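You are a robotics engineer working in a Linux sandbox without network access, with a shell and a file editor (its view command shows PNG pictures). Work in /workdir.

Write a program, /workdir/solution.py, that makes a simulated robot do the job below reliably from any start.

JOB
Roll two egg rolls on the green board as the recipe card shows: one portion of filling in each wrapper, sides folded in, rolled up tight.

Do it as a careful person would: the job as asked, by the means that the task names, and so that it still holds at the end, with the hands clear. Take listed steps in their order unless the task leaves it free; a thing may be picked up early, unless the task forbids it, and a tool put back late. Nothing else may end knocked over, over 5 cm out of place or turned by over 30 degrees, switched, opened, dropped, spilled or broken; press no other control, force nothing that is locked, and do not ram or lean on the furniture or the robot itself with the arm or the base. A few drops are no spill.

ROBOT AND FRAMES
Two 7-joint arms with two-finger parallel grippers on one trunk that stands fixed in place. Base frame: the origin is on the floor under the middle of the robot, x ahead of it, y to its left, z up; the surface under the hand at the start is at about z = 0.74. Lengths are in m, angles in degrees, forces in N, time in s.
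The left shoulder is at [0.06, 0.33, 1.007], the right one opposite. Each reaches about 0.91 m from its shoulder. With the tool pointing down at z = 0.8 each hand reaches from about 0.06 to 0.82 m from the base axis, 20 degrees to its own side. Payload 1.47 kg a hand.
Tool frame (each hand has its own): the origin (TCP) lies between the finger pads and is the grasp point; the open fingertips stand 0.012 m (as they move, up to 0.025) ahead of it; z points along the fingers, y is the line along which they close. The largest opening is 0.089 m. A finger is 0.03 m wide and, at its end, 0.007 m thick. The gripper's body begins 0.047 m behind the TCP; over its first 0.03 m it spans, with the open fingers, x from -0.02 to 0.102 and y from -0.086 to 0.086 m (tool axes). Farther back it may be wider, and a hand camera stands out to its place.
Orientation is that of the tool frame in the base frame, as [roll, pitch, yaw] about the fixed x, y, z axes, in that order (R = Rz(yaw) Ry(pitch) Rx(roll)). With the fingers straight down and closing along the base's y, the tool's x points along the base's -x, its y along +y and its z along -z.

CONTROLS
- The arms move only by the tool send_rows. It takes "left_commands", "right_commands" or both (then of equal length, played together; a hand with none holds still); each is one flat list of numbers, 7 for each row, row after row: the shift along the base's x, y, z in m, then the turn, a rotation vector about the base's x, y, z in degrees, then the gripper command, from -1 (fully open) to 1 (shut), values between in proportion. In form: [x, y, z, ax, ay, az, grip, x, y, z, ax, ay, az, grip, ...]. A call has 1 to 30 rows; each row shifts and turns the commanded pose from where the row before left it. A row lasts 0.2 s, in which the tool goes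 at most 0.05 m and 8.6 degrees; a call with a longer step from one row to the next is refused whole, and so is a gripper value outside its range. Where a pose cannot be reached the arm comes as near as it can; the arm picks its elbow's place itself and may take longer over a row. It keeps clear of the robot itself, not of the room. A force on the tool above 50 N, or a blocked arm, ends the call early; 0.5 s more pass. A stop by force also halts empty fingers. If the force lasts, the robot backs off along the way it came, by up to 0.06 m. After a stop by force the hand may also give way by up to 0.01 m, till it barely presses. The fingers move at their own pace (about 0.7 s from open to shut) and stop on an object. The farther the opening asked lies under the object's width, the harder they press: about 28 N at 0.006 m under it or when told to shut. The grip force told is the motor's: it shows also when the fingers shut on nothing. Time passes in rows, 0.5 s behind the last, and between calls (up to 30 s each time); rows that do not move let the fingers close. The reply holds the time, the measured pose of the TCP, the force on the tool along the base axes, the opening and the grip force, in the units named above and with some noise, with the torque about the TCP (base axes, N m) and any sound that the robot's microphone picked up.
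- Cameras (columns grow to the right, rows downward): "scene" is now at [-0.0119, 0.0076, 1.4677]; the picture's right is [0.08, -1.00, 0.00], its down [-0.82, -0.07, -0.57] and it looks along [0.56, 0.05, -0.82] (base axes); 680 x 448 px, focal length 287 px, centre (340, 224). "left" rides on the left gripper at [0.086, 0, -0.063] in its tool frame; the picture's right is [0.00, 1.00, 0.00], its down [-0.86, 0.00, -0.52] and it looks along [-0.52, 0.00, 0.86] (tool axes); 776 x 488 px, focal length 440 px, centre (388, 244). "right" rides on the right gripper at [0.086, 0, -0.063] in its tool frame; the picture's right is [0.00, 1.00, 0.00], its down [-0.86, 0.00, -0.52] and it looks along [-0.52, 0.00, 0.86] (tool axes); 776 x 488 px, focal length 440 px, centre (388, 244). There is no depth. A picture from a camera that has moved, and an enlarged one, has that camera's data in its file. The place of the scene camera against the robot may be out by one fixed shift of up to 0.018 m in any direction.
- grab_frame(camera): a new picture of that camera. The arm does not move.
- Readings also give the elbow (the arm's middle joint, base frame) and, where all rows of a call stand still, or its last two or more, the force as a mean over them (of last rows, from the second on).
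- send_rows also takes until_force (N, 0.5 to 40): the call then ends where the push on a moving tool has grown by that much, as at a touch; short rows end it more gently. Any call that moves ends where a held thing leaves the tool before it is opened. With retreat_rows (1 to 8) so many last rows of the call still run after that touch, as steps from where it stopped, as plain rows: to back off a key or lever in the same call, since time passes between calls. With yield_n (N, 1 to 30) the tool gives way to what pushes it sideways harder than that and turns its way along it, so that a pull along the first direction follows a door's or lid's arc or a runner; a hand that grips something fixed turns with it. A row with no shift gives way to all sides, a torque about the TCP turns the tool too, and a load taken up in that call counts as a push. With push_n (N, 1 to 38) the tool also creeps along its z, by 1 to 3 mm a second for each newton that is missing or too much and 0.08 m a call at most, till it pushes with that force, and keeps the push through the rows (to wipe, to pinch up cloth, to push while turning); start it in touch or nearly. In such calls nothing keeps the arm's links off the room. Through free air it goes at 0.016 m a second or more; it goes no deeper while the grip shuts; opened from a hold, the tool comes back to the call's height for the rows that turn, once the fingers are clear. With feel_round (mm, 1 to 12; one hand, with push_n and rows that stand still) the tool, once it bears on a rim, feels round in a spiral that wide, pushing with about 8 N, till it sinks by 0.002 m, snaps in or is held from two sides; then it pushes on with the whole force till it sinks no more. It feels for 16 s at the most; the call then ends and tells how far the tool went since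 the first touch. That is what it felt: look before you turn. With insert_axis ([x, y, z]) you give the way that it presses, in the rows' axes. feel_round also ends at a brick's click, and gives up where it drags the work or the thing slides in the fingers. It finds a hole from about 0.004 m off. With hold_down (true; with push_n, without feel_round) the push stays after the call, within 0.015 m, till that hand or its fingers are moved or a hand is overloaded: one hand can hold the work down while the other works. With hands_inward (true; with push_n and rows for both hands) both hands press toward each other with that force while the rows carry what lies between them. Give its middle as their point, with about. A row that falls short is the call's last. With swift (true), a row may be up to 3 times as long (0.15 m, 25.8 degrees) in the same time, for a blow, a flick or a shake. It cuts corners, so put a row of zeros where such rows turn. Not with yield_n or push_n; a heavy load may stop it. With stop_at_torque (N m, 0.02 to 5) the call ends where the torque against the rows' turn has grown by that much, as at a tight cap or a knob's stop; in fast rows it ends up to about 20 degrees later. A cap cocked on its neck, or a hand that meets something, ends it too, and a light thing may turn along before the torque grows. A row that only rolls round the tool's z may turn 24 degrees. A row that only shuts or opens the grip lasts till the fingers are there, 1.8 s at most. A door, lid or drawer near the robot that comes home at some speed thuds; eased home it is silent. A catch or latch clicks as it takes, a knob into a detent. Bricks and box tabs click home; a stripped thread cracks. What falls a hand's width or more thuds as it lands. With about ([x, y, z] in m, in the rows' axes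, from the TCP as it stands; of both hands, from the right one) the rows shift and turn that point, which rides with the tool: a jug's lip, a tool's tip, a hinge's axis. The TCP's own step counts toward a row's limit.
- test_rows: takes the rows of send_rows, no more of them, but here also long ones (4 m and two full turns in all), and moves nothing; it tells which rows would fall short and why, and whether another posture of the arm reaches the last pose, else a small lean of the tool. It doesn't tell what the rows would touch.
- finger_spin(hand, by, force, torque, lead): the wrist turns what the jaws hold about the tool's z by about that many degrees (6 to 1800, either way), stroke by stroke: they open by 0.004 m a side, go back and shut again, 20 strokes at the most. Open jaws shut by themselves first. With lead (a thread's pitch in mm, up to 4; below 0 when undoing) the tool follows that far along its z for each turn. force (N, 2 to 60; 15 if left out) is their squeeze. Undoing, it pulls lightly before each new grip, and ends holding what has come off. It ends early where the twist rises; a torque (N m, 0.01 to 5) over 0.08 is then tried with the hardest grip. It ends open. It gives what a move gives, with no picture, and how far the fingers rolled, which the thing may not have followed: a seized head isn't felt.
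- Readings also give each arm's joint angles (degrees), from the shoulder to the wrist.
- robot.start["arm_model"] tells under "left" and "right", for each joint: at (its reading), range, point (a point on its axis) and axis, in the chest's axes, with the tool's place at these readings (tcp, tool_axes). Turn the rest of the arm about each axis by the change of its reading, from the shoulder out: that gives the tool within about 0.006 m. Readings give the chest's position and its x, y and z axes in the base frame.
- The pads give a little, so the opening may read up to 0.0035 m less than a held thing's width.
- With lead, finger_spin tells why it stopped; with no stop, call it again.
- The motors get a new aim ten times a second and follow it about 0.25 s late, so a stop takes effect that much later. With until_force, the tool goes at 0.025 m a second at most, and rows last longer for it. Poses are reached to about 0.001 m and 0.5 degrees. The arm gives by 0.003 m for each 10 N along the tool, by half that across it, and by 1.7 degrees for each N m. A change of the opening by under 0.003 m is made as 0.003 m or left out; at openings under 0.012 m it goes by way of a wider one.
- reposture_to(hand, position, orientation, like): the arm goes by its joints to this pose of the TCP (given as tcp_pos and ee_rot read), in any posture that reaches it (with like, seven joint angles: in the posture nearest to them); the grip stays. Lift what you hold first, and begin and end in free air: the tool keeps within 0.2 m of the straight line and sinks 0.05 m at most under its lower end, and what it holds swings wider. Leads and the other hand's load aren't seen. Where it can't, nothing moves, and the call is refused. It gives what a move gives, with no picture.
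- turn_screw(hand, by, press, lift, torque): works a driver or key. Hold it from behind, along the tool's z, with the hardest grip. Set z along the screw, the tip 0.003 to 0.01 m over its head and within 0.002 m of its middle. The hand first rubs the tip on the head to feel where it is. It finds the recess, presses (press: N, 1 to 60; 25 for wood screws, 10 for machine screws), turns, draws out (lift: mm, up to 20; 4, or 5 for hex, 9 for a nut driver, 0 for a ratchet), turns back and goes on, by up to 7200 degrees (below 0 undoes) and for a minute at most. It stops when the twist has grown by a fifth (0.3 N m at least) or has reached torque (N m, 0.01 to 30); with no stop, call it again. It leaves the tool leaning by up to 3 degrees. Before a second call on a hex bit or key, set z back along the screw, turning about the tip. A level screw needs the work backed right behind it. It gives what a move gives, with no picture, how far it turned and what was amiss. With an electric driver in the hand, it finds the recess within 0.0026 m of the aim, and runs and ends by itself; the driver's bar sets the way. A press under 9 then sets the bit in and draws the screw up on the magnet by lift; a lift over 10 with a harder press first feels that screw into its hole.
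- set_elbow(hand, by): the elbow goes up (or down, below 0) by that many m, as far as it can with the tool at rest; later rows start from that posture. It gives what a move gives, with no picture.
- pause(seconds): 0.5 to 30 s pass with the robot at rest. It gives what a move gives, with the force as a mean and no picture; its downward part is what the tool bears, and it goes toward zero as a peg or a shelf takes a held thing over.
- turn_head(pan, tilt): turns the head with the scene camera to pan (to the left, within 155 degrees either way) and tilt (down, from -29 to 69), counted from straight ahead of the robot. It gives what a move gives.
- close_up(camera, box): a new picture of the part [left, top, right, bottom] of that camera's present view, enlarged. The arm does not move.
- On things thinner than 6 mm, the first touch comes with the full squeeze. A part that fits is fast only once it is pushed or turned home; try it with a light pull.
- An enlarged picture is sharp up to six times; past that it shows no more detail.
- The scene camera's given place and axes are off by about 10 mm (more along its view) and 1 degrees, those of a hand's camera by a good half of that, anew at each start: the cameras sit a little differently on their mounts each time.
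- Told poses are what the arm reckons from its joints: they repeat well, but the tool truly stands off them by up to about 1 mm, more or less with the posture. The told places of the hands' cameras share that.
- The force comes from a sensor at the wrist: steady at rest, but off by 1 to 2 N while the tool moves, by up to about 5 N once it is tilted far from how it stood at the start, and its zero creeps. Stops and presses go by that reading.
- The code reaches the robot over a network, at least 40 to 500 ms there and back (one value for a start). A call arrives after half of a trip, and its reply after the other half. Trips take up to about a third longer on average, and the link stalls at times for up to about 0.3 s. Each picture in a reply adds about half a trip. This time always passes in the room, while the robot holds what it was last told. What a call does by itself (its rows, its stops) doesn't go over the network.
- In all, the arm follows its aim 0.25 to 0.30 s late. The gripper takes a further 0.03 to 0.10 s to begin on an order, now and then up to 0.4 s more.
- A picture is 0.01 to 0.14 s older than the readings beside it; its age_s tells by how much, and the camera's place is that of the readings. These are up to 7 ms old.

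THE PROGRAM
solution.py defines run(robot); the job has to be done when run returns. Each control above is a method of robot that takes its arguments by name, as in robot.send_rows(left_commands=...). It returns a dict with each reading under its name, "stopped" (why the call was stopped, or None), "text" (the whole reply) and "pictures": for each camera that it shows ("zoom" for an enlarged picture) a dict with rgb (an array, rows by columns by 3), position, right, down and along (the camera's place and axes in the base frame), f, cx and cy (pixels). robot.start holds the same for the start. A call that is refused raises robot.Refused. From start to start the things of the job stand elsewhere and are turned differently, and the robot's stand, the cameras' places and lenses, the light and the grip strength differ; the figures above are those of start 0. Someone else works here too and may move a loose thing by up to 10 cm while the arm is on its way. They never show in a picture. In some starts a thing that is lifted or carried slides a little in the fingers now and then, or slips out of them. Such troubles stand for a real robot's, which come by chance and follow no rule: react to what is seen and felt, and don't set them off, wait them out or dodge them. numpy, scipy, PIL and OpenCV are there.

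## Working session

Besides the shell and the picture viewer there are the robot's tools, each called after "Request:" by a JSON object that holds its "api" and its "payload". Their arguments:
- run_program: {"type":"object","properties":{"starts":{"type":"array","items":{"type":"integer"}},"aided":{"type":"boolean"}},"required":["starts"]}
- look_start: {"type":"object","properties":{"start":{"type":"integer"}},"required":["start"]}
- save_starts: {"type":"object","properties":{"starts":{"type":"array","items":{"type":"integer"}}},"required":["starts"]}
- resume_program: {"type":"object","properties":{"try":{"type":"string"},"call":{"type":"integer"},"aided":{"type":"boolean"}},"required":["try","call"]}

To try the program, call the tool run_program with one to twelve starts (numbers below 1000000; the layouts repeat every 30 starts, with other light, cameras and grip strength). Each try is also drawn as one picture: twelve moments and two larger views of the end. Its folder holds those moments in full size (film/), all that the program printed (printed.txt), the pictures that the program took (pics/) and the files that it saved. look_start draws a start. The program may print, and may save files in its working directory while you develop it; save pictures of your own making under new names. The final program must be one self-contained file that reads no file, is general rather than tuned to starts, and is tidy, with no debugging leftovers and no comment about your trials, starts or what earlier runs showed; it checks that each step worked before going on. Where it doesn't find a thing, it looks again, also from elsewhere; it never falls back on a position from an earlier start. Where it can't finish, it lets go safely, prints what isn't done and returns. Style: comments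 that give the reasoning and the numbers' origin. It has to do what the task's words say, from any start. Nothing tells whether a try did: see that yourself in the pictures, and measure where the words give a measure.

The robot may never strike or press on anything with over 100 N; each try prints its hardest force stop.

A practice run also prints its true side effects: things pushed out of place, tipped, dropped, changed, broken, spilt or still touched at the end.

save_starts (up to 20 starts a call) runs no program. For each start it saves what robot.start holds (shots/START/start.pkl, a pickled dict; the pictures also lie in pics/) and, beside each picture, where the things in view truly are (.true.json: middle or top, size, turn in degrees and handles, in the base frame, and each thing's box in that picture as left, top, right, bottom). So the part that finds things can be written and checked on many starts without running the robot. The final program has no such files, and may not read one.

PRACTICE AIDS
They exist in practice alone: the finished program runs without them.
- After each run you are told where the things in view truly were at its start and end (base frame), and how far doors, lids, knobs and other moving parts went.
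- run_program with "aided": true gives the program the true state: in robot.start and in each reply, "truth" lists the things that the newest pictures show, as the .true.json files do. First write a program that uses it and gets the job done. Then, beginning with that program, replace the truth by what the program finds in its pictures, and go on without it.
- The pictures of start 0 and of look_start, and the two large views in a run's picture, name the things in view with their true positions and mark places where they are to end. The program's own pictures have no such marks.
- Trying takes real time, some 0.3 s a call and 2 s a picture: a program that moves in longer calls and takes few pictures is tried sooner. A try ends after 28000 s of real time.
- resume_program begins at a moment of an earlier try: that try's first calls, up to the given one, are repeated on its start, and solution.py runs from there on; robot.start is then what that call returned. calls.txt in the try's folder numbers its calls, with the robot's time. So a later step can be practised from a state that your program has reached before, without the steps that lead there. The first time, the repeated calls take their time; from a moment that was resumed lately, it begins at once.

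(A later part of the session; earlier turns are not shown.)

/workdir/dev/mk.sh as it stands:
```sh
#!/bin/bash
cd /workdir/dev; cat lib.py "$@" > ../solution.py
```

```bash
cd /workdir/dev2; cat fin.sh; cat mk.sh; grep -n "def \|^class " main.py
```

```text
#!/bin/bash
cd /workdir/dev2; python3 - <<'PY'
s=open('main.py').read()
s=s.replace("    def note(self, what, **things):\n        pass\n\n","")
s=''.join(l for l in s.splitlines(True) if 'self.note(' not in l)
compile(s,'solution.py','exec')
open('../solution.py','w').write(s)
PY
#!/bin/bash
cd /workdir/dev2; cat main.py devlayer.py "$@" > ../solution.py; python3 -m pyflakes main.py 2>/dev/null; python3 -c "import ast;ast.parse(open('/workdir/solution.py').read())"
57:class GiveUp(Exception):
63:def attitude(angles):
68:def tip_ahead(opening):
74:def tcp_for(point, angles, opening, offset=0.0):
79:def nearest_turn(angle, to, period):
84:def slope(x, y):
90:class Frame:
93:    def __init__(self, origin, yaw):
98:    def at(self, u=0.0, v=0.0, z=0.0):
101:    def local(self, points):
104:    def moved(self, u=0.0, v=0.0, turn=0.0, z=0.0):
107:    def carried(self, old, new):
111:    def gap_to(self, other):
120:def morph(mask, operation, size):
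125:def blobs(mask, least):
132:def hull(mask):
141:class View:
144:    def __init__(self, picture, mount=np.zeros(6)):
151:    def shift(self, old, new):
156:    def pixels(self, points):
160:    def ground(self, pixels, z):
166:class Plan:
169:    def __init__(self, view, frame, half):
185:    def metres(self, cells):
188:    def rectangle(self, mask):
195:    def dough(self):
207:    def pink_mask(self, window):
216:    def fillings(self):
236:def sheet_outline(view, guess):
249:def fit_square(views, outlines, start, mount=None):
257:    def unpack(x):
260:    def misses(x):
266:    def costs(x):
276:def side_gaps(view, sheet, side):
296:class Packet:
303:    def __init__(self, view, frame, length):
342:    def core(self):
349:    def corners(self):
355:class Hand:
358:    def __init__(self, robot, side):
369:    def read(self, name):
373:    def pos(self):
377:    def rot(self):
381:    def tip(self):
385:    def height(self):
389:    def reaches(self, point):
392:    def turn_to(self, angles):
395:    def send(self, steps, **options):
410:    def steps_through(self, poses, start=None):
420:    def follow(self, route):
445:    def move(self, target, angles=None, opening=None, step=0.04):
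451:    def grip(self, *openings):
455:    def touch(self, depth, force):
467:    def press(self, force, shift=np.zeros(3), turn=0.0, rows=3, opening=None):
473:    def push_through(self, steps, force):
482:    def travel(self, target, angles, opening=WIDEST, safe_z=TABLE_Z + 0.11):
488:        def route():
498:    def change_posture(self):
510:    def reposture(self, target, angles, joints):
521:    def park(self):
536:    def look(self, eye=None, angles=None):
542:    def look_at_sheet(self, frame, yaw=None):
550:class Cook:
553:    def __init__(self, robot):
566:    def note(self, what, **things):
569:    def use(self, hand):
576:    def nearest_hand(self, point):
581:    def head_view(self, aim):
590:    def overview(self, aim):
594:    def survey(self, ahead):
599:    def find_board(self, wanted):
616:    def check_board(self, view):
627:    def put_sheet(self, index, frame):
634:    def correct_head(self, told, true):
640:    def calibrate(self, hand, index):
665:    def view_sheet(self, hand, index):
671:    def measure_sheet(self, hand, index):
687:    def floor_under(self, point):
691:    def free_fillings(self, plan, near):
697:    def next_lead(self):
706:    def look_for_strays(self):
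712:    def grip_angles(hand, frame):
716:    def hover(self, hand, filling):
738:    def straddle(self, hand, filling):
742:        def sink(clearance):
760:    def grasp(self, hand, filling, firmly):
779:    def carry(self, hand, filling, goal, firmly):
793:    def fetch(self, goal, viewer, firmly):
815:    def fill(self, index):
817:        def on_sheet(filling):
846:    def pinch_and_fold(self, hand, edge, side, gap, inside):
883:    def fold_side(self, hand, view, index, side):
903:    def fold_sides(self, index):
918:    def press_tail(self, hand, spot, opening, force):
926:    def packet_in(self, view, guess, length):
936:    def look_at_packet(self, hand, packet):
955:    def far_corner(self, packet):
959:    def overhangs(self, frame):
964:    def cramped(self, packet):
968:    def strain(self, hand, frame, length):
978:    def lane(self, packet):
1003:    def slide(self, packet, goal):
1018:    def line_up(self, packet):
1029:    def come_down(self, hand, spot, angles, opening, aside=0.0):
1047:    def lay_flaps(self, hand, packet):
1069:    def stroke(self, hand, core, top, lead, advance, noses, pace, force):
1079:        def pose(rolled):
1118:    def next_stroke(self, hand, packet, seam, bias, stalled):
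1138:    def roll_up(self, packet):
1181:    def work(self):
1209:    def clear(self):
1218:def run(robot):
```

```bash
cd /workdir/dev2; sed -n 1,420p main.py
```

```text
"""Roll two egg rolls on the green board, by the four steps of the recipe card.

1. A filling is laid across each wrapper, near its front edge.
2. Each side of the wrapper is pinched up and folded to the middle, and the folds are pressed flat.
3. The hand is laid nearly level on the front of the packet and rolls it away from the robot, as a
   plank rolls a log, stroke by stroke.
4. Short strokes go on till the seam lies underneath.

A hand camera looks after every step, and what it shows decides the next. Lengths are in m, angles
in degrees, forces in N.
"""
import itertools
import re

import cv2
import numpy as np
from scipy.optimize import least_squares
from scipy.spatial.transform import Rotation

UP = np.array([0.0, 0.0, 1.0])

# Sizes of the things. Two square wrappers lie side by side, evenly about the board's middle.
TABLE_Z = 0.74
BOARD_HALF = np.array([0.14, 0.265])
BOARD_THICK = 0.012
BOARD_Z = TABLE_Z + BOARD_THICK
DISH_Z = TABLE_Z + 0.005
SHEET = 0.215
SHEET_THICK = 0.002
SHEET_PITCH = 0.25
FILLING_WIDTH = 0.029                       # it is 0.095 long
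FILLING_HEIGHT = 0.023

# Sizes that follow from them.
FRONT_GAP = 0.0265                          # front edge to filling's middle: a lip of 0.012 to tuck under
FOLDED_HALF = 0.055                         # sides that meet in the middle halve the wrapper's width
ROLL_RADIUS = 0.019                         # the filling's mean radius and three layers of wrapper
CLOSED = 0.063                              # a roll is 0.05 to 0.06 across, so what is longer has a tail
STATIONS = np.arange(-0.09, 0.091, 0.01)    # where along a wrapper its sides are measured

# The robot.
WIDEST = 0.0888
FINGER_HALF = 0.015
CAMERA_IN_TOOL = np.array([0.086, 0.0, -0.063])
CAMERA_AXES = np.array([[0.0, 1.0, 0.0], [-0.86, 0.0, -0.52], [-0.52, 0.0, 0.86]])   # right, down, along
REACH = 0.68                                # level distance from the shoulder, fingers down, with some to spare
NEAREST_X = 0.29                            # any nearer, and a level hand's wrist comes up against the trunk
WRIST_BEHIND = 0.24                         # from the fingertips back to the wrist's joints
CLEAR_Z = BOARD_Z + 0.085                   # the tallest thing on the board, a standing flap, is 0.06 high
PARKED_POSTURE = [0, -45, -30, 140, -20, 80, -20]
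LEVEL_POSTURE = [67, 10, 5, 145, -95, 70, 150]

# Fingers that come off soft dough also end a call with these words, though nothing was lost.
LET_GO = 'left the tool'


class GiveUp(Exception):
    """A step failed and there is no safe way to go on with it."""


# ---------------------------------------------------------------- geometry

def attitude(angles):
    """Tool orientation for (yaw, pitch, roll). All zero is fingers down; pitch -90 is fingers ahead."""
    return Rotation.from_euler('ZYX', angles, degrees=True).as_matrix() @ np.diag([1.0, -1.0, -1.0])


def tip_ahead(opening):
    """How far the fingertips stand ahead of the TCP: they swing on links, from 0.012 (open) to 0.025."""
    sideways = 0.0355 - (WIDEST - opening) / 2
    return np.sqrt(0.055 ** 2 - sideways ** 2) - 0.030


def tcp_for(point, angles, opening, offset=0.0):
    """TCP that puts the middle of the fingertips (or a point offset along tool x) at point."""
    return point - attitude(angles) @ [offset, 0.0, tip_ahead(opening)]


def nearest_turn(angle, to, period):
    """The angle, give or take whole periods, that lies nearest to another."""
    return to + (angle - to + period / 2) % period - period / 2


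def slope(x, y):
    """Median slope over all pairs, which ears and notches in an outline do not sway."""
    i, j = np.triu_indices(len(x), 1)
    return np.median((y[j] - y[i]) / (x[j] - x[i]))


class Frame:
    """A place and a heading: u runs the way of rolling, v to its left."""

    def __init__(self, origin, yaw):
        self.origin, self.yaw = np.array(origin, float), float(yaw)
        self.u = np.array([np.cos(np.radians(yaw)), np.sin(np.radians(yaw)), 0.0])
        self.v = np.cross(UP, self.u)

    def at(self, u=0.0, v=0.0, z=0.0):
        return self.origin + np.multiply.outer(u, self.u) + np.multiply.outer(v, self.v) + z * UP

    def local(self, points):
        return (points - self.origin) @ np.stack([self.u, self.v], 1)

    def moved(self, u=0.0, v=0.0, turn=0.0, z=0.0):
        return Frame(self.at(u, v, z), self.yaw + turn)

    def carried(self, old, new):
        """This frame, had it gone along with one that went from old to new."""
        return new.moved(*old.local(self.origin), self.yaw - old.yaw, self.origin[2] - old.origin[2])

    def gap_to(self, other):
        return np.linalg.norm(self.local(other.origin))


HEAD_PLAN = Frame([0.52, 0.05, BOARD_Z], 0)   # the middle of all that the hands can reach


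# ---------------------------------------------------------------- seeing

def morph(mask, operation, size):
    disc = cv2.getStructuringElement(cv2.MORPH_ELLIPSE, (size, size))
    return cv2.morphologyEx(mask.astype(np.uint8), operation, disc) > 0


def blobs(mask, least):
    """The connected parts of mask that have at least so many cells, largest first."""
    _, labels, stats, _ = cv2.connectedComponentsWithStats(mask.astype(np.uint8))
    areas = stats[1:, cv2.CC_STAT_AREA]
    return [labels == i + 1 for i in np.argsort(-areas) if areas[i] >= least]


def hull(mask):
    """Mask of the convex hull round all but the specks of mask."""
    inside, parts = np.zeros(mask.shape, np.uint8), blobs(mask, 400)
    if parts:
        cells = np.argwhere(np.any(parts, axis=0))[:, ::-1]
        cv2.fillConvexPoly(inside, cv2.convexHull(cells.astype(np.int32)), 1)
    return inside > 0


class View:
    """A picture with its camera; mount is the camera's shift and turn off its told pose."""

    def __init__(self, picture, mount=np.zeros(6)):
        self.picture = picture
        told = np.array([picture['right'], picture['down'], picture['along']]).T
        self.eye = np.array(picture['position']) + told @ mount[:3]
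        self.axes = told @ Rotation.from_rotvec(mount[3:]).as_matrix()
        self.focal, self.centre = picture['f'], np.array([picture['cx'], picture['cy']]) - 0.5

    def shift(self, old, new):
        """Take the camera along with a frame that goes from old to new."""
        self.eye = Frame(self.eye, 0).carried(old, new).origin
        self.axes = Rotation.from_euler('z', new.yaw - old.yaw, degrees=True).as_matrix() @ self.axes

    def pixels(self, points):
        local = (points - self.eye) @ self.axes
        return self.centre + self.focal * local[..., :2] / np.maximum(local[..., 2:], 1e-3)

    def ground(self, pixels, z):
        """Where the pixels' rays meet the level z."""
        rays = np.c_[(pixels - self.centre) / self.focal, np.ones(len(pixels))] @ self.axes.T
        return self.eye + rays * (z - self.eye[2]) / rays[:, 2:]


class Plan:
    """A view redrawn from above on the level of a frame, in cells of 1 mm: rows along u, columns along v."""

    def __init__(self, view, frame, half):
        self.frame, self.half = frame, np.array(half)
        self.u, self.v = np.meshgrid(*[np.arange(-h, h, 0.001) for h in half], indexing='ij')
        pixels = view.pixels(frame.at(self.u, self.v)).astype(np.float32)
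        rgb = cv2.remap(np.array(view.picture['rgb'], np.float32), pixels, None, cv2.INTER_LINEAR)
        red, green, blue = np.log(cv2.GaussianBlur(rgb, (0, 0), 0.8) + 4).transpose(2, 0, 1)
        # Colour ratios hold in light and shade. ln(R/G) and ln(G/B) are about 0.1 and 0.2 on a wrapper,
        # 0.3 and 0.5 on the table's wood; ln(R/G) is -0.5 on the board.
        self.hue = np.dstack([red - green, green - blue])
        self.board = (red - green < -0.2) & (green - blue > -0.15)
        self.wood = red - blue > 0.6
        # The fingers are nearly black, as is all outside the picture.
        self.lit = green > np.log(48)
        # Pink: red over green, less the yellowness that wrapper and wood have too.
        self.pink = red - green - 0.6 * (green - blue)

    def metres(self, cells):
        return np.asarray(cells) * 0.001 - self.half

    def rectangle(self, mask):
        """Frame (u along the short side, heading ahead) and sides of the least box round mask."""
        corners = self.metres(cv2.boxPoints(cv2.minAreaRect(np.argwhere(mask).astype(np.float32))))
        sides = sorted([corners[1] - corners[0], corners[2] - corners[1]], key=np.linalg.norm)
        turn = nearest_turn(np.degrees(np.arctan2(sides[0][1], sides[0][0])), 0, 180)
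        return self.frame.moved(*corners.mean(0), turn), np.linalg.norm(sides, axis=1)

    def dough(self):
        """Mask of the wrapper nearest the plan's middle, or None. Even rolled up it covers 5000 cells."""
        over_board = hull(self.board)
        pieces = blobs(morph(over_board & self.lit & ~self.board, cv2.MORPH_OPEN, 5), 3000)
        if not pieces:
            return None
        piece = min(pieces, key=lambda piece: np.hypot(self.u[piece].mean(), self.v[piece].mean()))
        # What hangs over the board's edge is told from the wood by the hue of the rest.
        alike = np.linalg.norm(self.hue - np.median(self.hue[piece], axis=0), axis=2) < 0.13
        grown = blobs(piece | morph(piece | (alike & self.lit & ~over_board), cv2.MORPH_OPEN, 7), 3000)
        return max(grown, key=lambda blob: (blob & piece).sum())

    def pink_mask(self, window):
        """Cells that are pinker than what lies around them (a filling: by 0.1 to 0.3), and by how much."""
        smooth = cv2.GaussianBlur(np.where(self.lit, np.maximum(self.pink, -0.05), 0), (0, 0), 1.5)
        levels = np.clip((smooth + 0.1) * 500, 0, 255).astype(np.uint8)
        # The median over a window of so many cells gives the ground, whatever the colour cast.
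        excess = (levels.astype(float) - cv2.medianBlur(levels, window)) / 500
        # Closing bridges the shreds of green and white in the meat.
        return morph((excess > 0.07) & self.lit, cv2.MORPH_CLOSE, 11), excess

    def fillings(self):
        """Frames of all pink things of a filling's size, v along their length."""
        # Even two fillings cover well under half of this window.
        mask, excess = self.pink_mask(121)
        parts, found = [], []
        for blob in blobs(morph(mask, cv2.MORPH_OPEN, 5), 1000):
            frame, (width, _) = self.rectangle(blob)
            if 1.9 < width / FILLING_WIDTH < 3:
                # Two that lie close beside each other run together.
                across = frame.local(self.frame.at(self.u, self.v))[..., 0]
                parts += [blob & (way * across > width / 2 - FILLING_WIDTH) for way in (-1, 1)]
            else:
                parts.append(blob)
        for part in parts:
            frame, (width, length) = self.rectangle(part)
            if 0.018 < width < 0.045 and 0.075 < length < 0.115 and np.percentile(excess[part], 85) > 0.12:
                found.append(frame)
        return found


def sheet_outline(view, guess):
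    """First fit of a flat wrapper near guess and the pixels where it borders on the board, or None."""
    plan = Plan(view, guess.moved(z=SHEET_THICK / 2), (0.2, 0.2))
    sheet = plan.dough()
    # The picture may cut a part off, and a camera that sits 0.05 off along its view errs by 40 % in area.
    if sheet is None or not 0.5 < sheet.sum() * 1e-6 / SHEET ** 2 < 1.5:
        return None
    frame, _ = plan.rectangle(sheet)
    border = (sheet & morph(plan.board, cv2.MORPH_DILATE, 3)) | (plan.board & morph(sheet, cv2.MORPH_DILATE, 3))
    pixels = view.pixels(plan.frame.at(*plan.metres(np.argwhere(border)[::4]).T))
    return Frame(frame.at(z=-SHEET_THICK / 2), nearest_turn(frame.yaw, guess.yaw, 90)), pixels


def fit_square(views, outlines, start, mount=None):
    """Fit the wrapper's square to its outline in some views, and the camera's mount if none is given.

    Returns the frame, the mount and the typical miss.
    """
    # A hand camera sits off by some 5 mm, twice that along its view, and by 0.01 rad.
    spread = np.array([0.005, 0.005, 0.01, 0.01, 0.01, 0.01])

    def unpack(x):
        return start.moved(x[0], x[1], 100 * x[2]), x[3:] if mount is None else mount

    def misses(x):
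        frame, camera = unpack(x)
        points = [View(view.picture, camera).ground(pixels, BOARD_Z + SHEET_THICK / 2)
                  for view, pixels in zip(views, outlines)]
        return np.abs(frame.local(np.vstack(points))).max(1) - SHEET / 2

    def costs(x):
        # Neighbouring pixels err alike, so all together count as 60 readings good to 1 mm. Far
        # misses count less.
        off = misses(x) / 0.001
        return np.r_[off / (1 + off ** 2) ** 0.25 * np.sqrt(60 / len(off)), unpack(x)[1] / spread]

    best = least_squares(costs, np.zeros(9 if mount is None else 3), x_scale=0.01).x
    return (*unpack(best), np.percentile(np.abs(misses(best)), 75))


def side_gaps(view, sheet, side):
    """The wrapper's frame, and how far out from its middle line one side (1 left, -1 right) lies at STATIONS.

    Folding drags the wrapper about, so the frame is taken anew from the far edge and the other side.
    """
    plan = Plan(view, sheet.moved(z=SHEET_THICK), (0.2, 0.2))
    mask = plan.dough()
    if mask is None:
        raise GiveUp('the wrapper is out of sight')
    u, v = plan.metres(np.argwhere(mask)).T
    this, other = [np.array([np.max(way * v[np.abs(u - a) < 0.003], initial=0) for a in STATIONS])
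                   for way in (side, -side)]
    other_is_flat = np.median(other) > 0.085
    middle = side * ((SHEET / 2 if other_is_flat else FOLDED_HALF) - other)
    turn = slope(STATIONS, middle)
    shift = np.median(middle - turn * STATIONS)
    far = np.median([np.max(u[np.abs(v - shift - b) < 0.003], initial=0) for b in (-0.03, 0, 0.03)])
    return sheet.moved(far - SHEET / 2, shift, np.degrees(turn)), this - side * (shift + turn * STATIONS)


class Packet:
    """A folded or part-rolled wrapper as seen from above, found from a guess at its frame and length.

    frame: at the middle of its near end, heading along it. length: from there to the far edge.
    width: across the filling. tail_off: v of the far edge's middle. pink: (u, v) of bare filling.
    """

    def __init__(self, view, frame, length):
        # Each pass redraws the view square to the heading that the last one found.
        for _ in range(3):
            # The outline that counts is that of the roll, at about the filling's middle height.
            plan = Plan(view, frame.moved(u=length / 2, z=0.015), (0.2, 0.16))
            mask = plan.dough()
            if mask is None:
                raise GiveUp('the wrapper is out of sight')
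            cells = np.argwhere(mask)
            u, v = plan.metres(cells).T
            if view.pixels(plan.frame.at(u, v))[:, 1].max() > len(view.picture['rgb']) - 4:
                raise GiveUp('the wrapper is partly out of sight')
            head = v[u < np.percentile(u, 0.5) + 0.05]
            middle = (head.min() + head.max()) / 2
            # The ends of the roll are ragged, so near and far edge are taken from the middle 0.07.
            columns = np.unique(cells[np.abs(v - middle) < 0.035, 1])[::2]
            if len(columns) < 20:
                raise GiveUp('the wrapper is out of shape')
            first = mask[:, columns].argmax(0)
            last = len(mask) - 1 - mask[::-1, columns].argmax(0)
            # A long packet shows its heading best by its centre line, a short one by its near edge.
            rows = np.arange(int(np.median(first)) + 10, int(np.median(last)) - 10, 2)
            if len(rows) > 80:
                turn = slope(rows, np.array([np.flatnonzero(mask[row]).mean() for row in rows]))
            else:
                turn = -slope(columns, first)
            near, far = np.median([first, last], axis=1) * 0.001 - plan.half[0]
            # The far edge lies on the board, so it is sighted down to that level.
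            edge = view.ground(view.pixels(plan.frame.at(far, middle))[None], BOARD_Z + 2 * SHEET_THICK)[0]
            frame = plan.frame.moved(near, middle, np.degrees(np.arctan(turn)), z=-0.015)
            length = frame.local(edge)[0]
        self.frame, self.length = frame, length
        self.width = head.max() - head.min()
        self.tail_off = np.mean(v[u > far - 0.02]) - middle
        # This window is narrower than the packet, so the ground is the wrapper.
        spots = blobs(plan.pink_mask(91)[0] & mask, 400)
        self.pink = frame.local(plan.frame.at(*plan.metres(np.argwhere(spots[0])).T)) if spots else None

    @property
    def core(self):
        """u of the filling's middle. Its far face shows at first; later it is a radius from the near end."""
        if self.pink is not None:
            return np.percentile(self.pink[:, 0], 95) - 0.012
        # The first stroke leaves it 0.128 from the far edge, however loosely the wrapper has come over.
        return 0.028 if self.length > 0.17 else max(self.length - 0.128, 0.024)

    def corners(self):
        return [self.frame.at(u, v) for u in (0, self.length) for v in (-self.width / 2, self.width / 2)]


# ---------------------------------------------------------------- moving

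class Hand:
    """One arm with its camera."""

    def __init__(self, robot, side):
        self.robot, self.side, self.reading = robot, side, robot.start
        self.sign = 1 if side == 'left' else -1
        self.shoulder = np.array(robot.start['chest position']) + robot.start['arm_model'][side]['point'][0]
        # The last joint is at mid range at yaw 0, which the left hand nears from below and the
        # right from above.
        self.angles = np.array([nearest_turn(self.read('ee_rot')[2], -180 * self.sign, 360), 0.0, 0.0])
        self.opening = WIDEST
        self.mount = np.zeros(6)
        self.parked = self.level = False

    def read(self, name):
        return np.array(self.reading[f'{self.side}_{name}'])

    @property
    def pos(self):
        return self.read('tcp_pos')

    @property
    def rot(self):
        return Rotation.from_euler('xyz', self.read('ee_rot'), degrees=True).as_matrix()

    @property
    def tip(self):
        return self.pos + self.rot[:, 2] * tip_ahead(self.read('width'))

    @property
    def height(self):
        """How high over the board the lower corners of the fingertips stand, with the hand level."""
        return (self.tip - FINGER_HALF * self.rot[:, 0])[2] - BOARD_Z

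    def reaches(self, point):
        return 0.2 < np.linalg.norm((point - self.shoulder)[:2]) < REACH

    def turn_to(self, angles):
        return np.degrees(Rotation.from_matrix(attitude(angles) @ self.rot.T).magnitude())

    def send(self, steps, **options):
        """Play steps (shift, turn, opening); returns why they were stopped, or None."""
        self.parked = False
        rows = [[*shift, *turn, np.clip(1 - 2 * opening / WIDEST, -1, 1)] for shift, turn, opening in steps]
        self.opening = steps[-1][2]
        for first in range(0, len(rows), 30):
            commands = np.ravel(rows[first:first + 30]).tolist()
            try:
                self.reading = self.robot.send_rows(**{f'{self.side}_commands': commands}, **options)
            except self.robot.Refused as refusal:
                raise GiveUp(f'the {self.side} arm refused a move: {refusal}') from None
            if self.reading['stopped']:
                return self.reading['stopped']
        return None

    def steps_through(self, poses, start=None):
        """Steps through poses (TCP, angles, opening), from start or else the present pose."""
        steps = []
        pos, rot = (self.pos, self.rot) if start is None else (start[0], attitude(start[1]))
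        for target, angles, opening in poses:
            turn = Rotation.from_matrix(attitude(angles) @ rot.T).as_rotvec(degrees=True)
            steps.append((target - pos, turn, opening))
            pos, rot = target, attitude(angles)
        return steps

    def follow(self, route):
```

```bash
cd /workdir/dev2; sed -n 420,845p main.py
```

```text
    def follow(self, route):
        """Go along the legs (TCP, angles, opening, metres a row) that route() gives; a stop asks it anew."""
        for _ in range(5):
            turned = Rotation.from_matrix(self.rot @ attitude((0, 0, 0))).as_euler('ZYX', degrees=True)
            turned[0] = nearest_turn(turned[0], self.angles[0], 360)
            self.angles = turned
            poses = [(self.pos, turned, self.opening)]
            for *end, step in route():
                start = poses[-1]
                # A row may turn by 8.6 degrees, and the fingers go 0.025 in its time.
                count = int(max(np.linalg.norm(end[0] - start[0]) / step, np.linalg.norm(end[1] - start[1]) / 7.5,
                                abs(end[2] - start[2]) / 0.015)) + 1
                # Later legs begin with a row at rest, which keeps the lagging arm from cutting corners.
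                poses += [tuple(a + (b - a) * t for a, b in zip(start, end))
                          for t in np.linspace(0, 1, count + 1)[len(poses) == 1:]]
            stopped = self.send(self.steps_through(poses[1:]))
            target, angles, _ = poses[-1]
            self.angles = min((pose[1] for pose in poses), key=self.turn_to)
            if stopped and LET_GO not in stopped:
                raise GiveUp(f'the {self.side} arm met something: {stopped}')
            if not stopped and np.linalg.norm(target - self.pos) < 0.004 and self.turn_to(angles) < 3:
                self.angles = angles
                return
        raise GiveUp(f'the {self.side} arm does not reach {np.round(target, 3)}')

    def move(self, target, angles=None, opening=None, step=0.04):
        """Go straight to a pose; what is left out stays as it is."""
        leg = (target, np.array(self.angles if angles is None else angles, float),
               self.opening if opening is None else opening, step)
        self.follow(lambda: [leg])

    def grip(self, *openings):
        """Stand still and go through these openings, one a row."""
        self.send([(np.zeros(3), np.zeros(3), opening) for opening in openings])

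    def touch(self, depth, force):
        """Sink by depth at the most, till the push grows by force; tells whether it did."""
        floor = self.pos[2] - depth
        for _ in range(3):
            depth = self.pos[2] - floor
            # A stop takes effect a row late, so the rows are short: 2 mm.
            count = max(int(np.ceil(depth / 0.002)), 1)
            stopped = self.send([(-UP * depth / count, np.zeros(3), self.opening)] * count, until_force=force)
            if not stopped or LET_GO not in stopped:
                break
        return stopped is not None

    def press(self, force, shift=np.zeros(3), turn=0.0, rows=3, opening=None):
        """Shift and turn (about the vertical) in so many rows while pushing straight down."""
        openings = np.linspace(self.opening, self.opening if opening is None else opening, rows + 1)[1:]
        self.push_through([(shift / rows, UP * turn / rows, width) for width in openings], force)
        self.angles = self.angles + [turn, 0, 0]

    def push_through(self, steps, force):
        """Play steps while pushing straight down; after a harmless stop, go on with the next row."""
        while steps:
            stopped = self.send(steps[:30], push_n=float(force), insert_axis=[0, 0, -1])
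            if stopped and LET_GO not in stopped:
                raise GiveUp(f'the {self.side} arm met something: {stopped}')
            row = re.search(r'row (\d+)', stopped or '')
            steps = steps[max(int(row[1]), 1) if row else 30:]

    def travel(self, target, angles, opening=WIDEST, safe_z=TABLE_Z + 0.11):
        """Up, across and down, so that the fingers clear all that lies on the table."""
        angles = np.array(angles, float)
        if (angles[1] < -45) != self.level:
            self.change_posture()

        def route():
            legs = []
            if np.linalg.norm((target - self.pos)[:2]) > 0.004 or self.turn_to(angles) > 3:
                if self.pos[2] < safe_z - 0.005:
                    legs.append((np.r_[self.pos[:2], safe_z], self.angles, self.opening, 0.03))
                legs.append((np.r_[target[:2], max(target[2], safe_z)], angles, opening, 0.04))
            return legs + [(target, angles, opening, 0.02)]

        self.follow(route)

    def change_posture(self):
        """Go from fingers down to fingers ahead or back, in the free room in front of the robot."""
        porch, ahead = np.array([0.35, 0.0, TABLE_Z + 0.21]), np.array([0.0, -72.0, 0.0])
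        self.travel(porch, ahead if self.level else (0, 0, 0), safe_z=TABLE_Z + 0.15)
        if self.level:
            self.move(porch, (0, 0, 0))
        # Left to itself the arm would hang its wrist into the table or swing its elbow back into the
        # head's mast. The level posture has both on top, and rows keep them there.
        elif not self.reposture(porch, ahead, LEVEL_POSTURE):
            self.move(porch, ahead)
        self.level = not self.level

    def reposture(self, target, angles, joints):
        """Go by the joints to a pose, in the posture nearest to joints; tells whether it could."""
        orientation = Rotation.from_matrix(attitude(angles)).as_euler('xyz', degrees=True)
        try:
            self.reading = self.robot.reposture_to(hand=self.side, position=target.tolist(),
                                                   orientation=orientation.tolist(), like=joints)
        except self.robot.Refused:
            return False
        self.angles = np.array(angles, float)
        return True

    def park(self):
        """Go out of the head's view and the other arm's way."""
        if self.parked:
            return
        # Things are only ever held low over the table, so this is the place to let go of them.
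        if self.opening < 0.04:
            self.grip(0.045, 0.045)
        place = np.array([0.27, 0.53 * self.sign, TABLE_Z + 0.28])
        try:
            self.travel(place, (0, 0, 0), safe_z=TABLE_Z + 0.17)
        except GiveUp:
            if not self.reposture(place, (0, 0, 0), PARKED_POSTURE):
                raise
        self.parked, self.level = True, False

    def look(self, eye=None, angles=None):
        """A view from here, or with the camera at eye."""
        if eye is not None:
            self.travel(eye - attitude(angles) @ (CAMERA_IN_TOOL + self.mount[:3] @ CAMERA_AXES), angles)
        return View(self.robot.grab_frame(camera=self.side)['pictures'][self.side], self.mount)

    def look_at_sheet(self, frame, yaw=None):
        """A view from 0.3 over frame, which takes in a whole wrapper between and beyond the fingers."""
        yaw = frame.yaw if yaw is None else yaw
        return self.look(Frame(frame.origin, yaw).at(u=0.06, z=0.3), (yaw, -15, 0))


# ---------------------------------------------------------------- the job

class Cook:
    """The recipe. Wrapper 0 is the right one, wrapper 1 the left."""

    def __init__(self, robot):
        self.robot = robot
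        self.hands = [Hand(robot, 'left'), Hand(robot, 'right')]
        self.board = None
        self.table = HEAD_PLAN  # where the head's plan truly lies
        self.sheets = {}        # frames of the flat wrappers
        self.placed = {}        # fillings that lie where they belong
        self.leads = []         # places where other fillings were seen
        self.searches = itertools.cycle([(self.overview, 0), (self.survey, -0.02), (self.survey, 0.1),
                                         (self.overview, 1), (self.overview, 2), (self.overview, 3)])
        self.packets = {}       # the folded wrappers as last seen
        self.index = 0          # the wrapper being folded or rolled

    def note(self, what, **things):
        pass

    def use(self, hand):
        """One hand works at a time; the other is parked."""
        for other in self.hands:
            if other is not hand:
                other.park()
        return hand

    def nearest_hand(self, point):
        return min(self.hands, key=lambda hand: np.linalg.norm(point - hand.shoulder))

    # -- finding the board and the wrappers

    def head_view(self, aim):
        """A view from the head, turned one of four ways (0: as it stands), with both hands out of the way."""
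        self.use(None)
        if aim:
            self.robot.turn_head(pan=(0, -25, 25)[aim - 1], tilt=52)
        view = View(self.robot.grab_frame(camera='scene')['pictures']['scene'])
        view.shift(HEAD_PLAN, self.table)
        return view

    def overview(self, aim):
        """Plan of the table from the head."""
        return Plan(self.head_view(aim), HEAD_PLAN, (0.42, 0.65))

    def survey(self, ahead):
        """Plan, from the right hand, of the table beyond the board's right end."""
        spot = self.board.moved(ahead, -0.4)
        return Plan(self.use(self.hands[1]).look_at_sheet(spot), spot, (0.25, 0.3))

    def find_board(self, wanted):
        """Find the board with the head, and on it the flat wrappers that are wanted."""
        for plan in map(self.overview, range(4)):
            # Beside two wrappers of 46000 cells each, 56000 cells of the board show.
            for green in blobs(plan.board, 20000)[:1]:
                board, size = plan.rectangle(green)
                patches = blobs(morph(hull(green) & ~green, cv2.MORPH_OPEN, 15), 30000)
                frames = [plan.rectangle(patch)[0] for patch in patches]
                sheets = {int(board.local(f.origin)[1] > 0): Frame(f.origin, nearest_turn(f.yaw, board.yaw, 90))
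                          for f in frames}
                if np.abs(size / (2 * BOARD_HALF) - 1).max() < 0.15 and all(index in sheets for index in wanted):
                    self.board = board
                    self.sheets.update({index: sheets[index] for index in wanted})
                    self.leads = self.free_fillings(plan, board)
                    return
        raise GiveUp('the green board with its wrappers is not in sight')

    def check_board(self, view):
        """Find the board anew if a hand's view shows that someone has moved it."""
        plan = Plan(view, self.board, BOARD_HALF + 0.08)
        beyond = np.maximum(np.abs(plan.u) - BOARD_HALF[0], np.abs(plan.v) - BOARD_HALF[1])
        # Its side faces may show up to their height beyond its outline. 2000 cells more are a strip of 0.01.
        wrong = (plan.board & (beyond > BOARD_THICK)) | (plan.wood & ~hull(plan.board) & (beyond < -BOARD_THICK))
        if (wrong & plan.lit).sum() > 2000:
            self.note('moved', old=self.board.origin, count=(wrong & plan.lit).sum())
            self.find_board([])
            self.note('moved', new=self.board.origin)

    def put_sheet(self, index, frame):
        """Take a wrapper's place from a hand camera. While it lies as at first, it gives the board's to 2 mm."""
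        self.sheets[index] = frame
        board = frame.moved(v=(0.5 - index) * SHEET_PITCH)
        if board.gap_to(self.board) < 0.02:
            self.board = board

    def correct_head(self, told, true):
        """The head, which may be out by 0.05, has put at told what lies at true. Shift all that it sees."""
        self.table, self.board = self.table.carried(told, true), self.board.carried(told, true)
        self.sheets = {index: frame.carried(told, true) for index, frame in self.sheets.items()}
        self.leads = [frame.carried(told, true) for frame in self.leads]

    def calibrate(self, hand, index):
        """Find how the hand's camera sits: its error turns with the hand, and the wrapper does not."""
        guess = self.sheets[index]
        for attempt in range(4):
            way = guess.origin - hand.shoulder
            bearing = np.degrees(np.arctan2(way[1], way[0]))
            views = [self.use(hand).look_at_sheet(guess, bearing + turn) for turn in (-75, 0, 75)]
            found = [sheet_outline(view, guess) for view in views]
            if all(found):
                frame, mount, miss = fit_square(views, [pixels for _, pixels in found], found[1][0])
                # A pixel spans 0.7 mm here.
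                if miss < 0.0012:
                    hand.mount = mount
                    self.note('calibrated', hand=hand, frame=frame, miss=miss)
                    self.correct_head(self.sheets[index], frame)
                    self.put_sheet(index, frame)
                    return
            # The next views are aimed by these and by the head in turn.
            if any(found) and attempt % 2 == 0:
                guess = next(filter(None, found))[0]
            else:
                self.find_board([index])
                guess = self.sheets[index]
        raise GiveUp(f'the {hand.side} camera does not make out a wrapper')

    def view_sheet(self, hand, index):
        """A view of a wrapper that is not yet rolled."""
        view = self.use(hand).look_at_sheet(self.sheets[index])
        self.check_board(view)
        return view

    def measure_sheet(self, hand, index):
        """Find a flat wrapper's place anew; returns the view."""
        for _ in range(3):
            view = self.view_sheet(hand, index)
            found = sheet_outline(view, self.sheets[index])
            if found:
                frame, _, miss = fit_square([view], [found[1]], found[0], hand.mount)
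                if miss < 0.002:
                    self.put_sheet(index, frame)
                    self.note('sheet', frame=frame, miss=miss)
                    return view
            self.find_board([index])
        raise GiveUp('the wrapper does not lie flat and in sight')

    # -- step 1: filling near the front

    def floor_under(self, point):
        """Height of what a filling lies on there: a wrapper, or the dish."""
        return BOARD_Z + SHEET_THICK if (np.abs(self.board.local(point)) < BOARD_HALF).all() else DISH_Z

    def free_fillings(self, plan, near):
        """The fillings in a plan that are in reach and not yet in place, the nearest to a frame first."""
        found = [f for f in plan.fillings() if all(f.gap_to(other) > 0.05 for other in self.placed.values())
                 and any(hand.reaches(f.origin) for hand in self.hands)]
        return sorted(found, key=near.gap_to)

    def next_lead(self):
        """A place where a filling was seen. With none left, the head and the right hand search in turn."""
        for _ in range(7):
            if self.leads:
                return self.leads.pop(0)
            search, where = next(self.searches)
            self.leads = self.free_fillings(search(where), self.board)
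        raise GiveUp('no filling is in sight')

    def look_for_strays(self):
        """A filling is not where it should be: what the head sees now goes before the older leads."""
        seen = self.free_fillings(self.overview(0), self.board)
        self.leads = seen + [old for old in self.leads if all(old.gap_to(new) > 0.04 for new in seen)]

    @staticmethod
    def grip_angles(hand, frame):
        """Fingers across a filling; of the two ways round, that with the camera toward the other arm."""
        return nearest_turn(frame.yaw + 90, -60 * hand.sign, 180), 0, 0

    def hover(self, hand, filling):
        """Go over the filling nearest to this one's place; returns it as seen from there, or None."""
        self.use(hand)
        for _ in range(3):
            floor = self.floor_under(filling.origin)
            hand.travel(np.r_[filling.origin[:2], floor + 0.11], self.grip_angles(hand, filling))
            below = Frame(np.r_[filling.origin[:2], floor + FILLING_HEIGHT / 2], filling.yaw)
            # The plan is wide enough for a filling that someone has moved by 0.1.
            found = self.free_fillings(Plan(hand.look(), below, (0.16, 0.16)), below)
            if not found:
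                self.look_for_strays()
                break
            filling = found[0]
            self.note('filling', frame=filling)
            # Only from nearly straight above does the filling's own height not shift it.
            if filling.gap_to(below) < 0.03:
                return filling
            if not hand.reaches(filling.origin):
                self.leads.insert(0, filling)
                break
        return None

    def straddle(self, hand, filling):
        """Sink the fingers on both sides of the filling and close in on it; tells whether they got down."""
        floor, angles = self.floor_under(filling.origin), self.grip_angles(hand, filling)

        def sink(clearance):
            if hand.touch(hand.tip[2] - floor - clearance, 1.5):
                hand.move(hand.pos + 0.002 * UP)
            return hand.tip[2] - floor

        # An opening of 0.048 leaves 0.01 a side. With another filling close by, a finger feels for the gap.
        for aside in (0, 0.007, -0.007):
            hand.move(tcp_for(filling.at(u=aside, z=0.025), angles, 0.048), angles, 0.048)
            # The tips grow by 2 mm as they shut, so they stop 4 mm over the floor.
            height = sink(0.004)
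            if height < FILLING_HEIGHT - 0.003:
                # The jaws' least steps, of 3 mm, push the filling to their middle without rolling it over.
                hand.grip(0.04, 0.0365, 0.0333)
                # That frees a finger that was held up. The tips have to get under the filling's widest part.
                if height < 0.008 or sink(0.003) < 0.0105:
                    return True
        return False

    def grasp(self, hand, filling, firmly):
        """Take the filling across its middle; tells whether the fingers feel it."""
        if self.straddle(hand, filling):
            hand.grip(0.0301)
            # It dents from 7 N on, and jaws that are held up 1 mm short of their aim squeeze with 20 N. So
            # they shut in one go, from 2 mm under its width on and narrower each time, till they just feel it.
            # The narrowest openings are for a filling that stands on edge.
            for opening in np.arange(0.027, 0.0205, -0.0007):
                hand.grip(opening + 0.008)
                hand.grip(opening)
                self.note('grip', hand=hand)
                # A hard squeeze eases off as the filling gives, so it is read again.
                if hand.read('grasp_force') > 4:
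                    hand.grip(opening, opening)
                if hand.read('grasp_force') > (1.05 if firmly else 0.65):
                    return True
        hand.grip(0.045)
        return False

    def carry(self, hand, filling, goal, firmly):
        """Take the filling to goal. It goes low, so that a slip does no harm; the next look shows one."""
        if self.grasp(hand, filling, firmly):
            over_floor = hand.tip[2] - self.floor_under(hand.tip)
            angles = np.array(self.grip_angles(hand, goal))
            down = tcp_for(goal.at(z=SHEET_THICK + over_floor + 0.0005), angles, hand.opening)
            # This just clears the dish's rim and another filling.
            high = down[2] + 0.032
            hand.follow(lambda: [(np.r_[hand.pos[:2], high], hand.angles, hand.opening, 0.015),
                                 (np.r_[down[:2], high], angles, hand.opening, 0.025)])
            hand.touch(hand.pos[2] - down[2], 2.5)
            hand.grip(0.032, 0.038, 0.045)
        hand.move(hand.pos + 0.06 * UP, step=0.02)

    def fetch(self, goal, viewer, firmly):
        """Follow the leads to a filling and carry it to goal, by way of the other wrapper if need be."""
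        for _ in range(8):
            lead = self.next_lead()
            hand = min((hand for hand in self.hands if hand.reaches(lead.origin)),
                       key=lambda hand: (not hand.reaches(goal.origin), hand is not viewer))
            filling = self.hover(hand, lead)
            if filling is None:
                continue
            # Should the carry fail, the filling is most likely still here.
            self.leads.insert(0, filling)
            if hand.reaches(goal.origin):
                self.carry(hand, filling, goal, firmly)
                return
            if self.placed:
                break
            # Only the other hand reaches the goal: set the filling down where both do.
            relay = goal.moved(v=hand.sign * SHEET_PITCH)
            self.carry(hand, filling, relay, firmly)
            self.leads.insert(0, relay)
        raise GiveUp('no filling can be brought to the wrapper')

    def fill(self, index):
        """See to it that one filling lies across the wrapper near its front; returns the last view."""
        def on_sheet(filling):
            return np.abs(self.sheets[index].local(filling.origin)).max() < SHEET / 2 + 0.02

        self.placed.pop(index, None)
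        mended = 0
        for attempt in range(12):
            viewer = self.nearest_hand(self.sheets[index].origin)
            view = self.measure_sheet(viewer, index)
            goal = self.sheets[index].moved(u=FRONT_GAP - SHEET / 2)
            plan = Plan(view, self.sheets[index].moved(z=SHEET_THICK + FILLING_HEIGHT / 2), (0.2, 0.2))
            lying = [f for f in self.free_fillings(plan, goal) if on_sheet(f)]
            if lying:
                self.leads = [f for f in self.leads if not on_sheet(f)]
                off, skew = goal.local(lying[0].origin), nearest_turn(lying[0].yaw - goal.yaw, 0, 180)
                self.note('placed', frame=lying[0], off=off, skew=skew)
                # The folds leave 7 mm at each end, and this slanting view errs by 3 mm. Each new grip
                # may dent the filling, so the bar drops.
                if max(*np.abs(off) / 0.005, abs(skew) / 4) < 1 + 0.3 * mended:
                    self.placed[index] = lying[0]
                    return view
                mended += 1
                self.leads = lying + self.leads
            elif attempt:
                self.look_for_strays()
            self.fetch(goal, viewer, firmly=attempt > 1 and not lying)
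        raise GiveUp('the filling would not stay in its place')

    # -- step 2: fold both sides in
```

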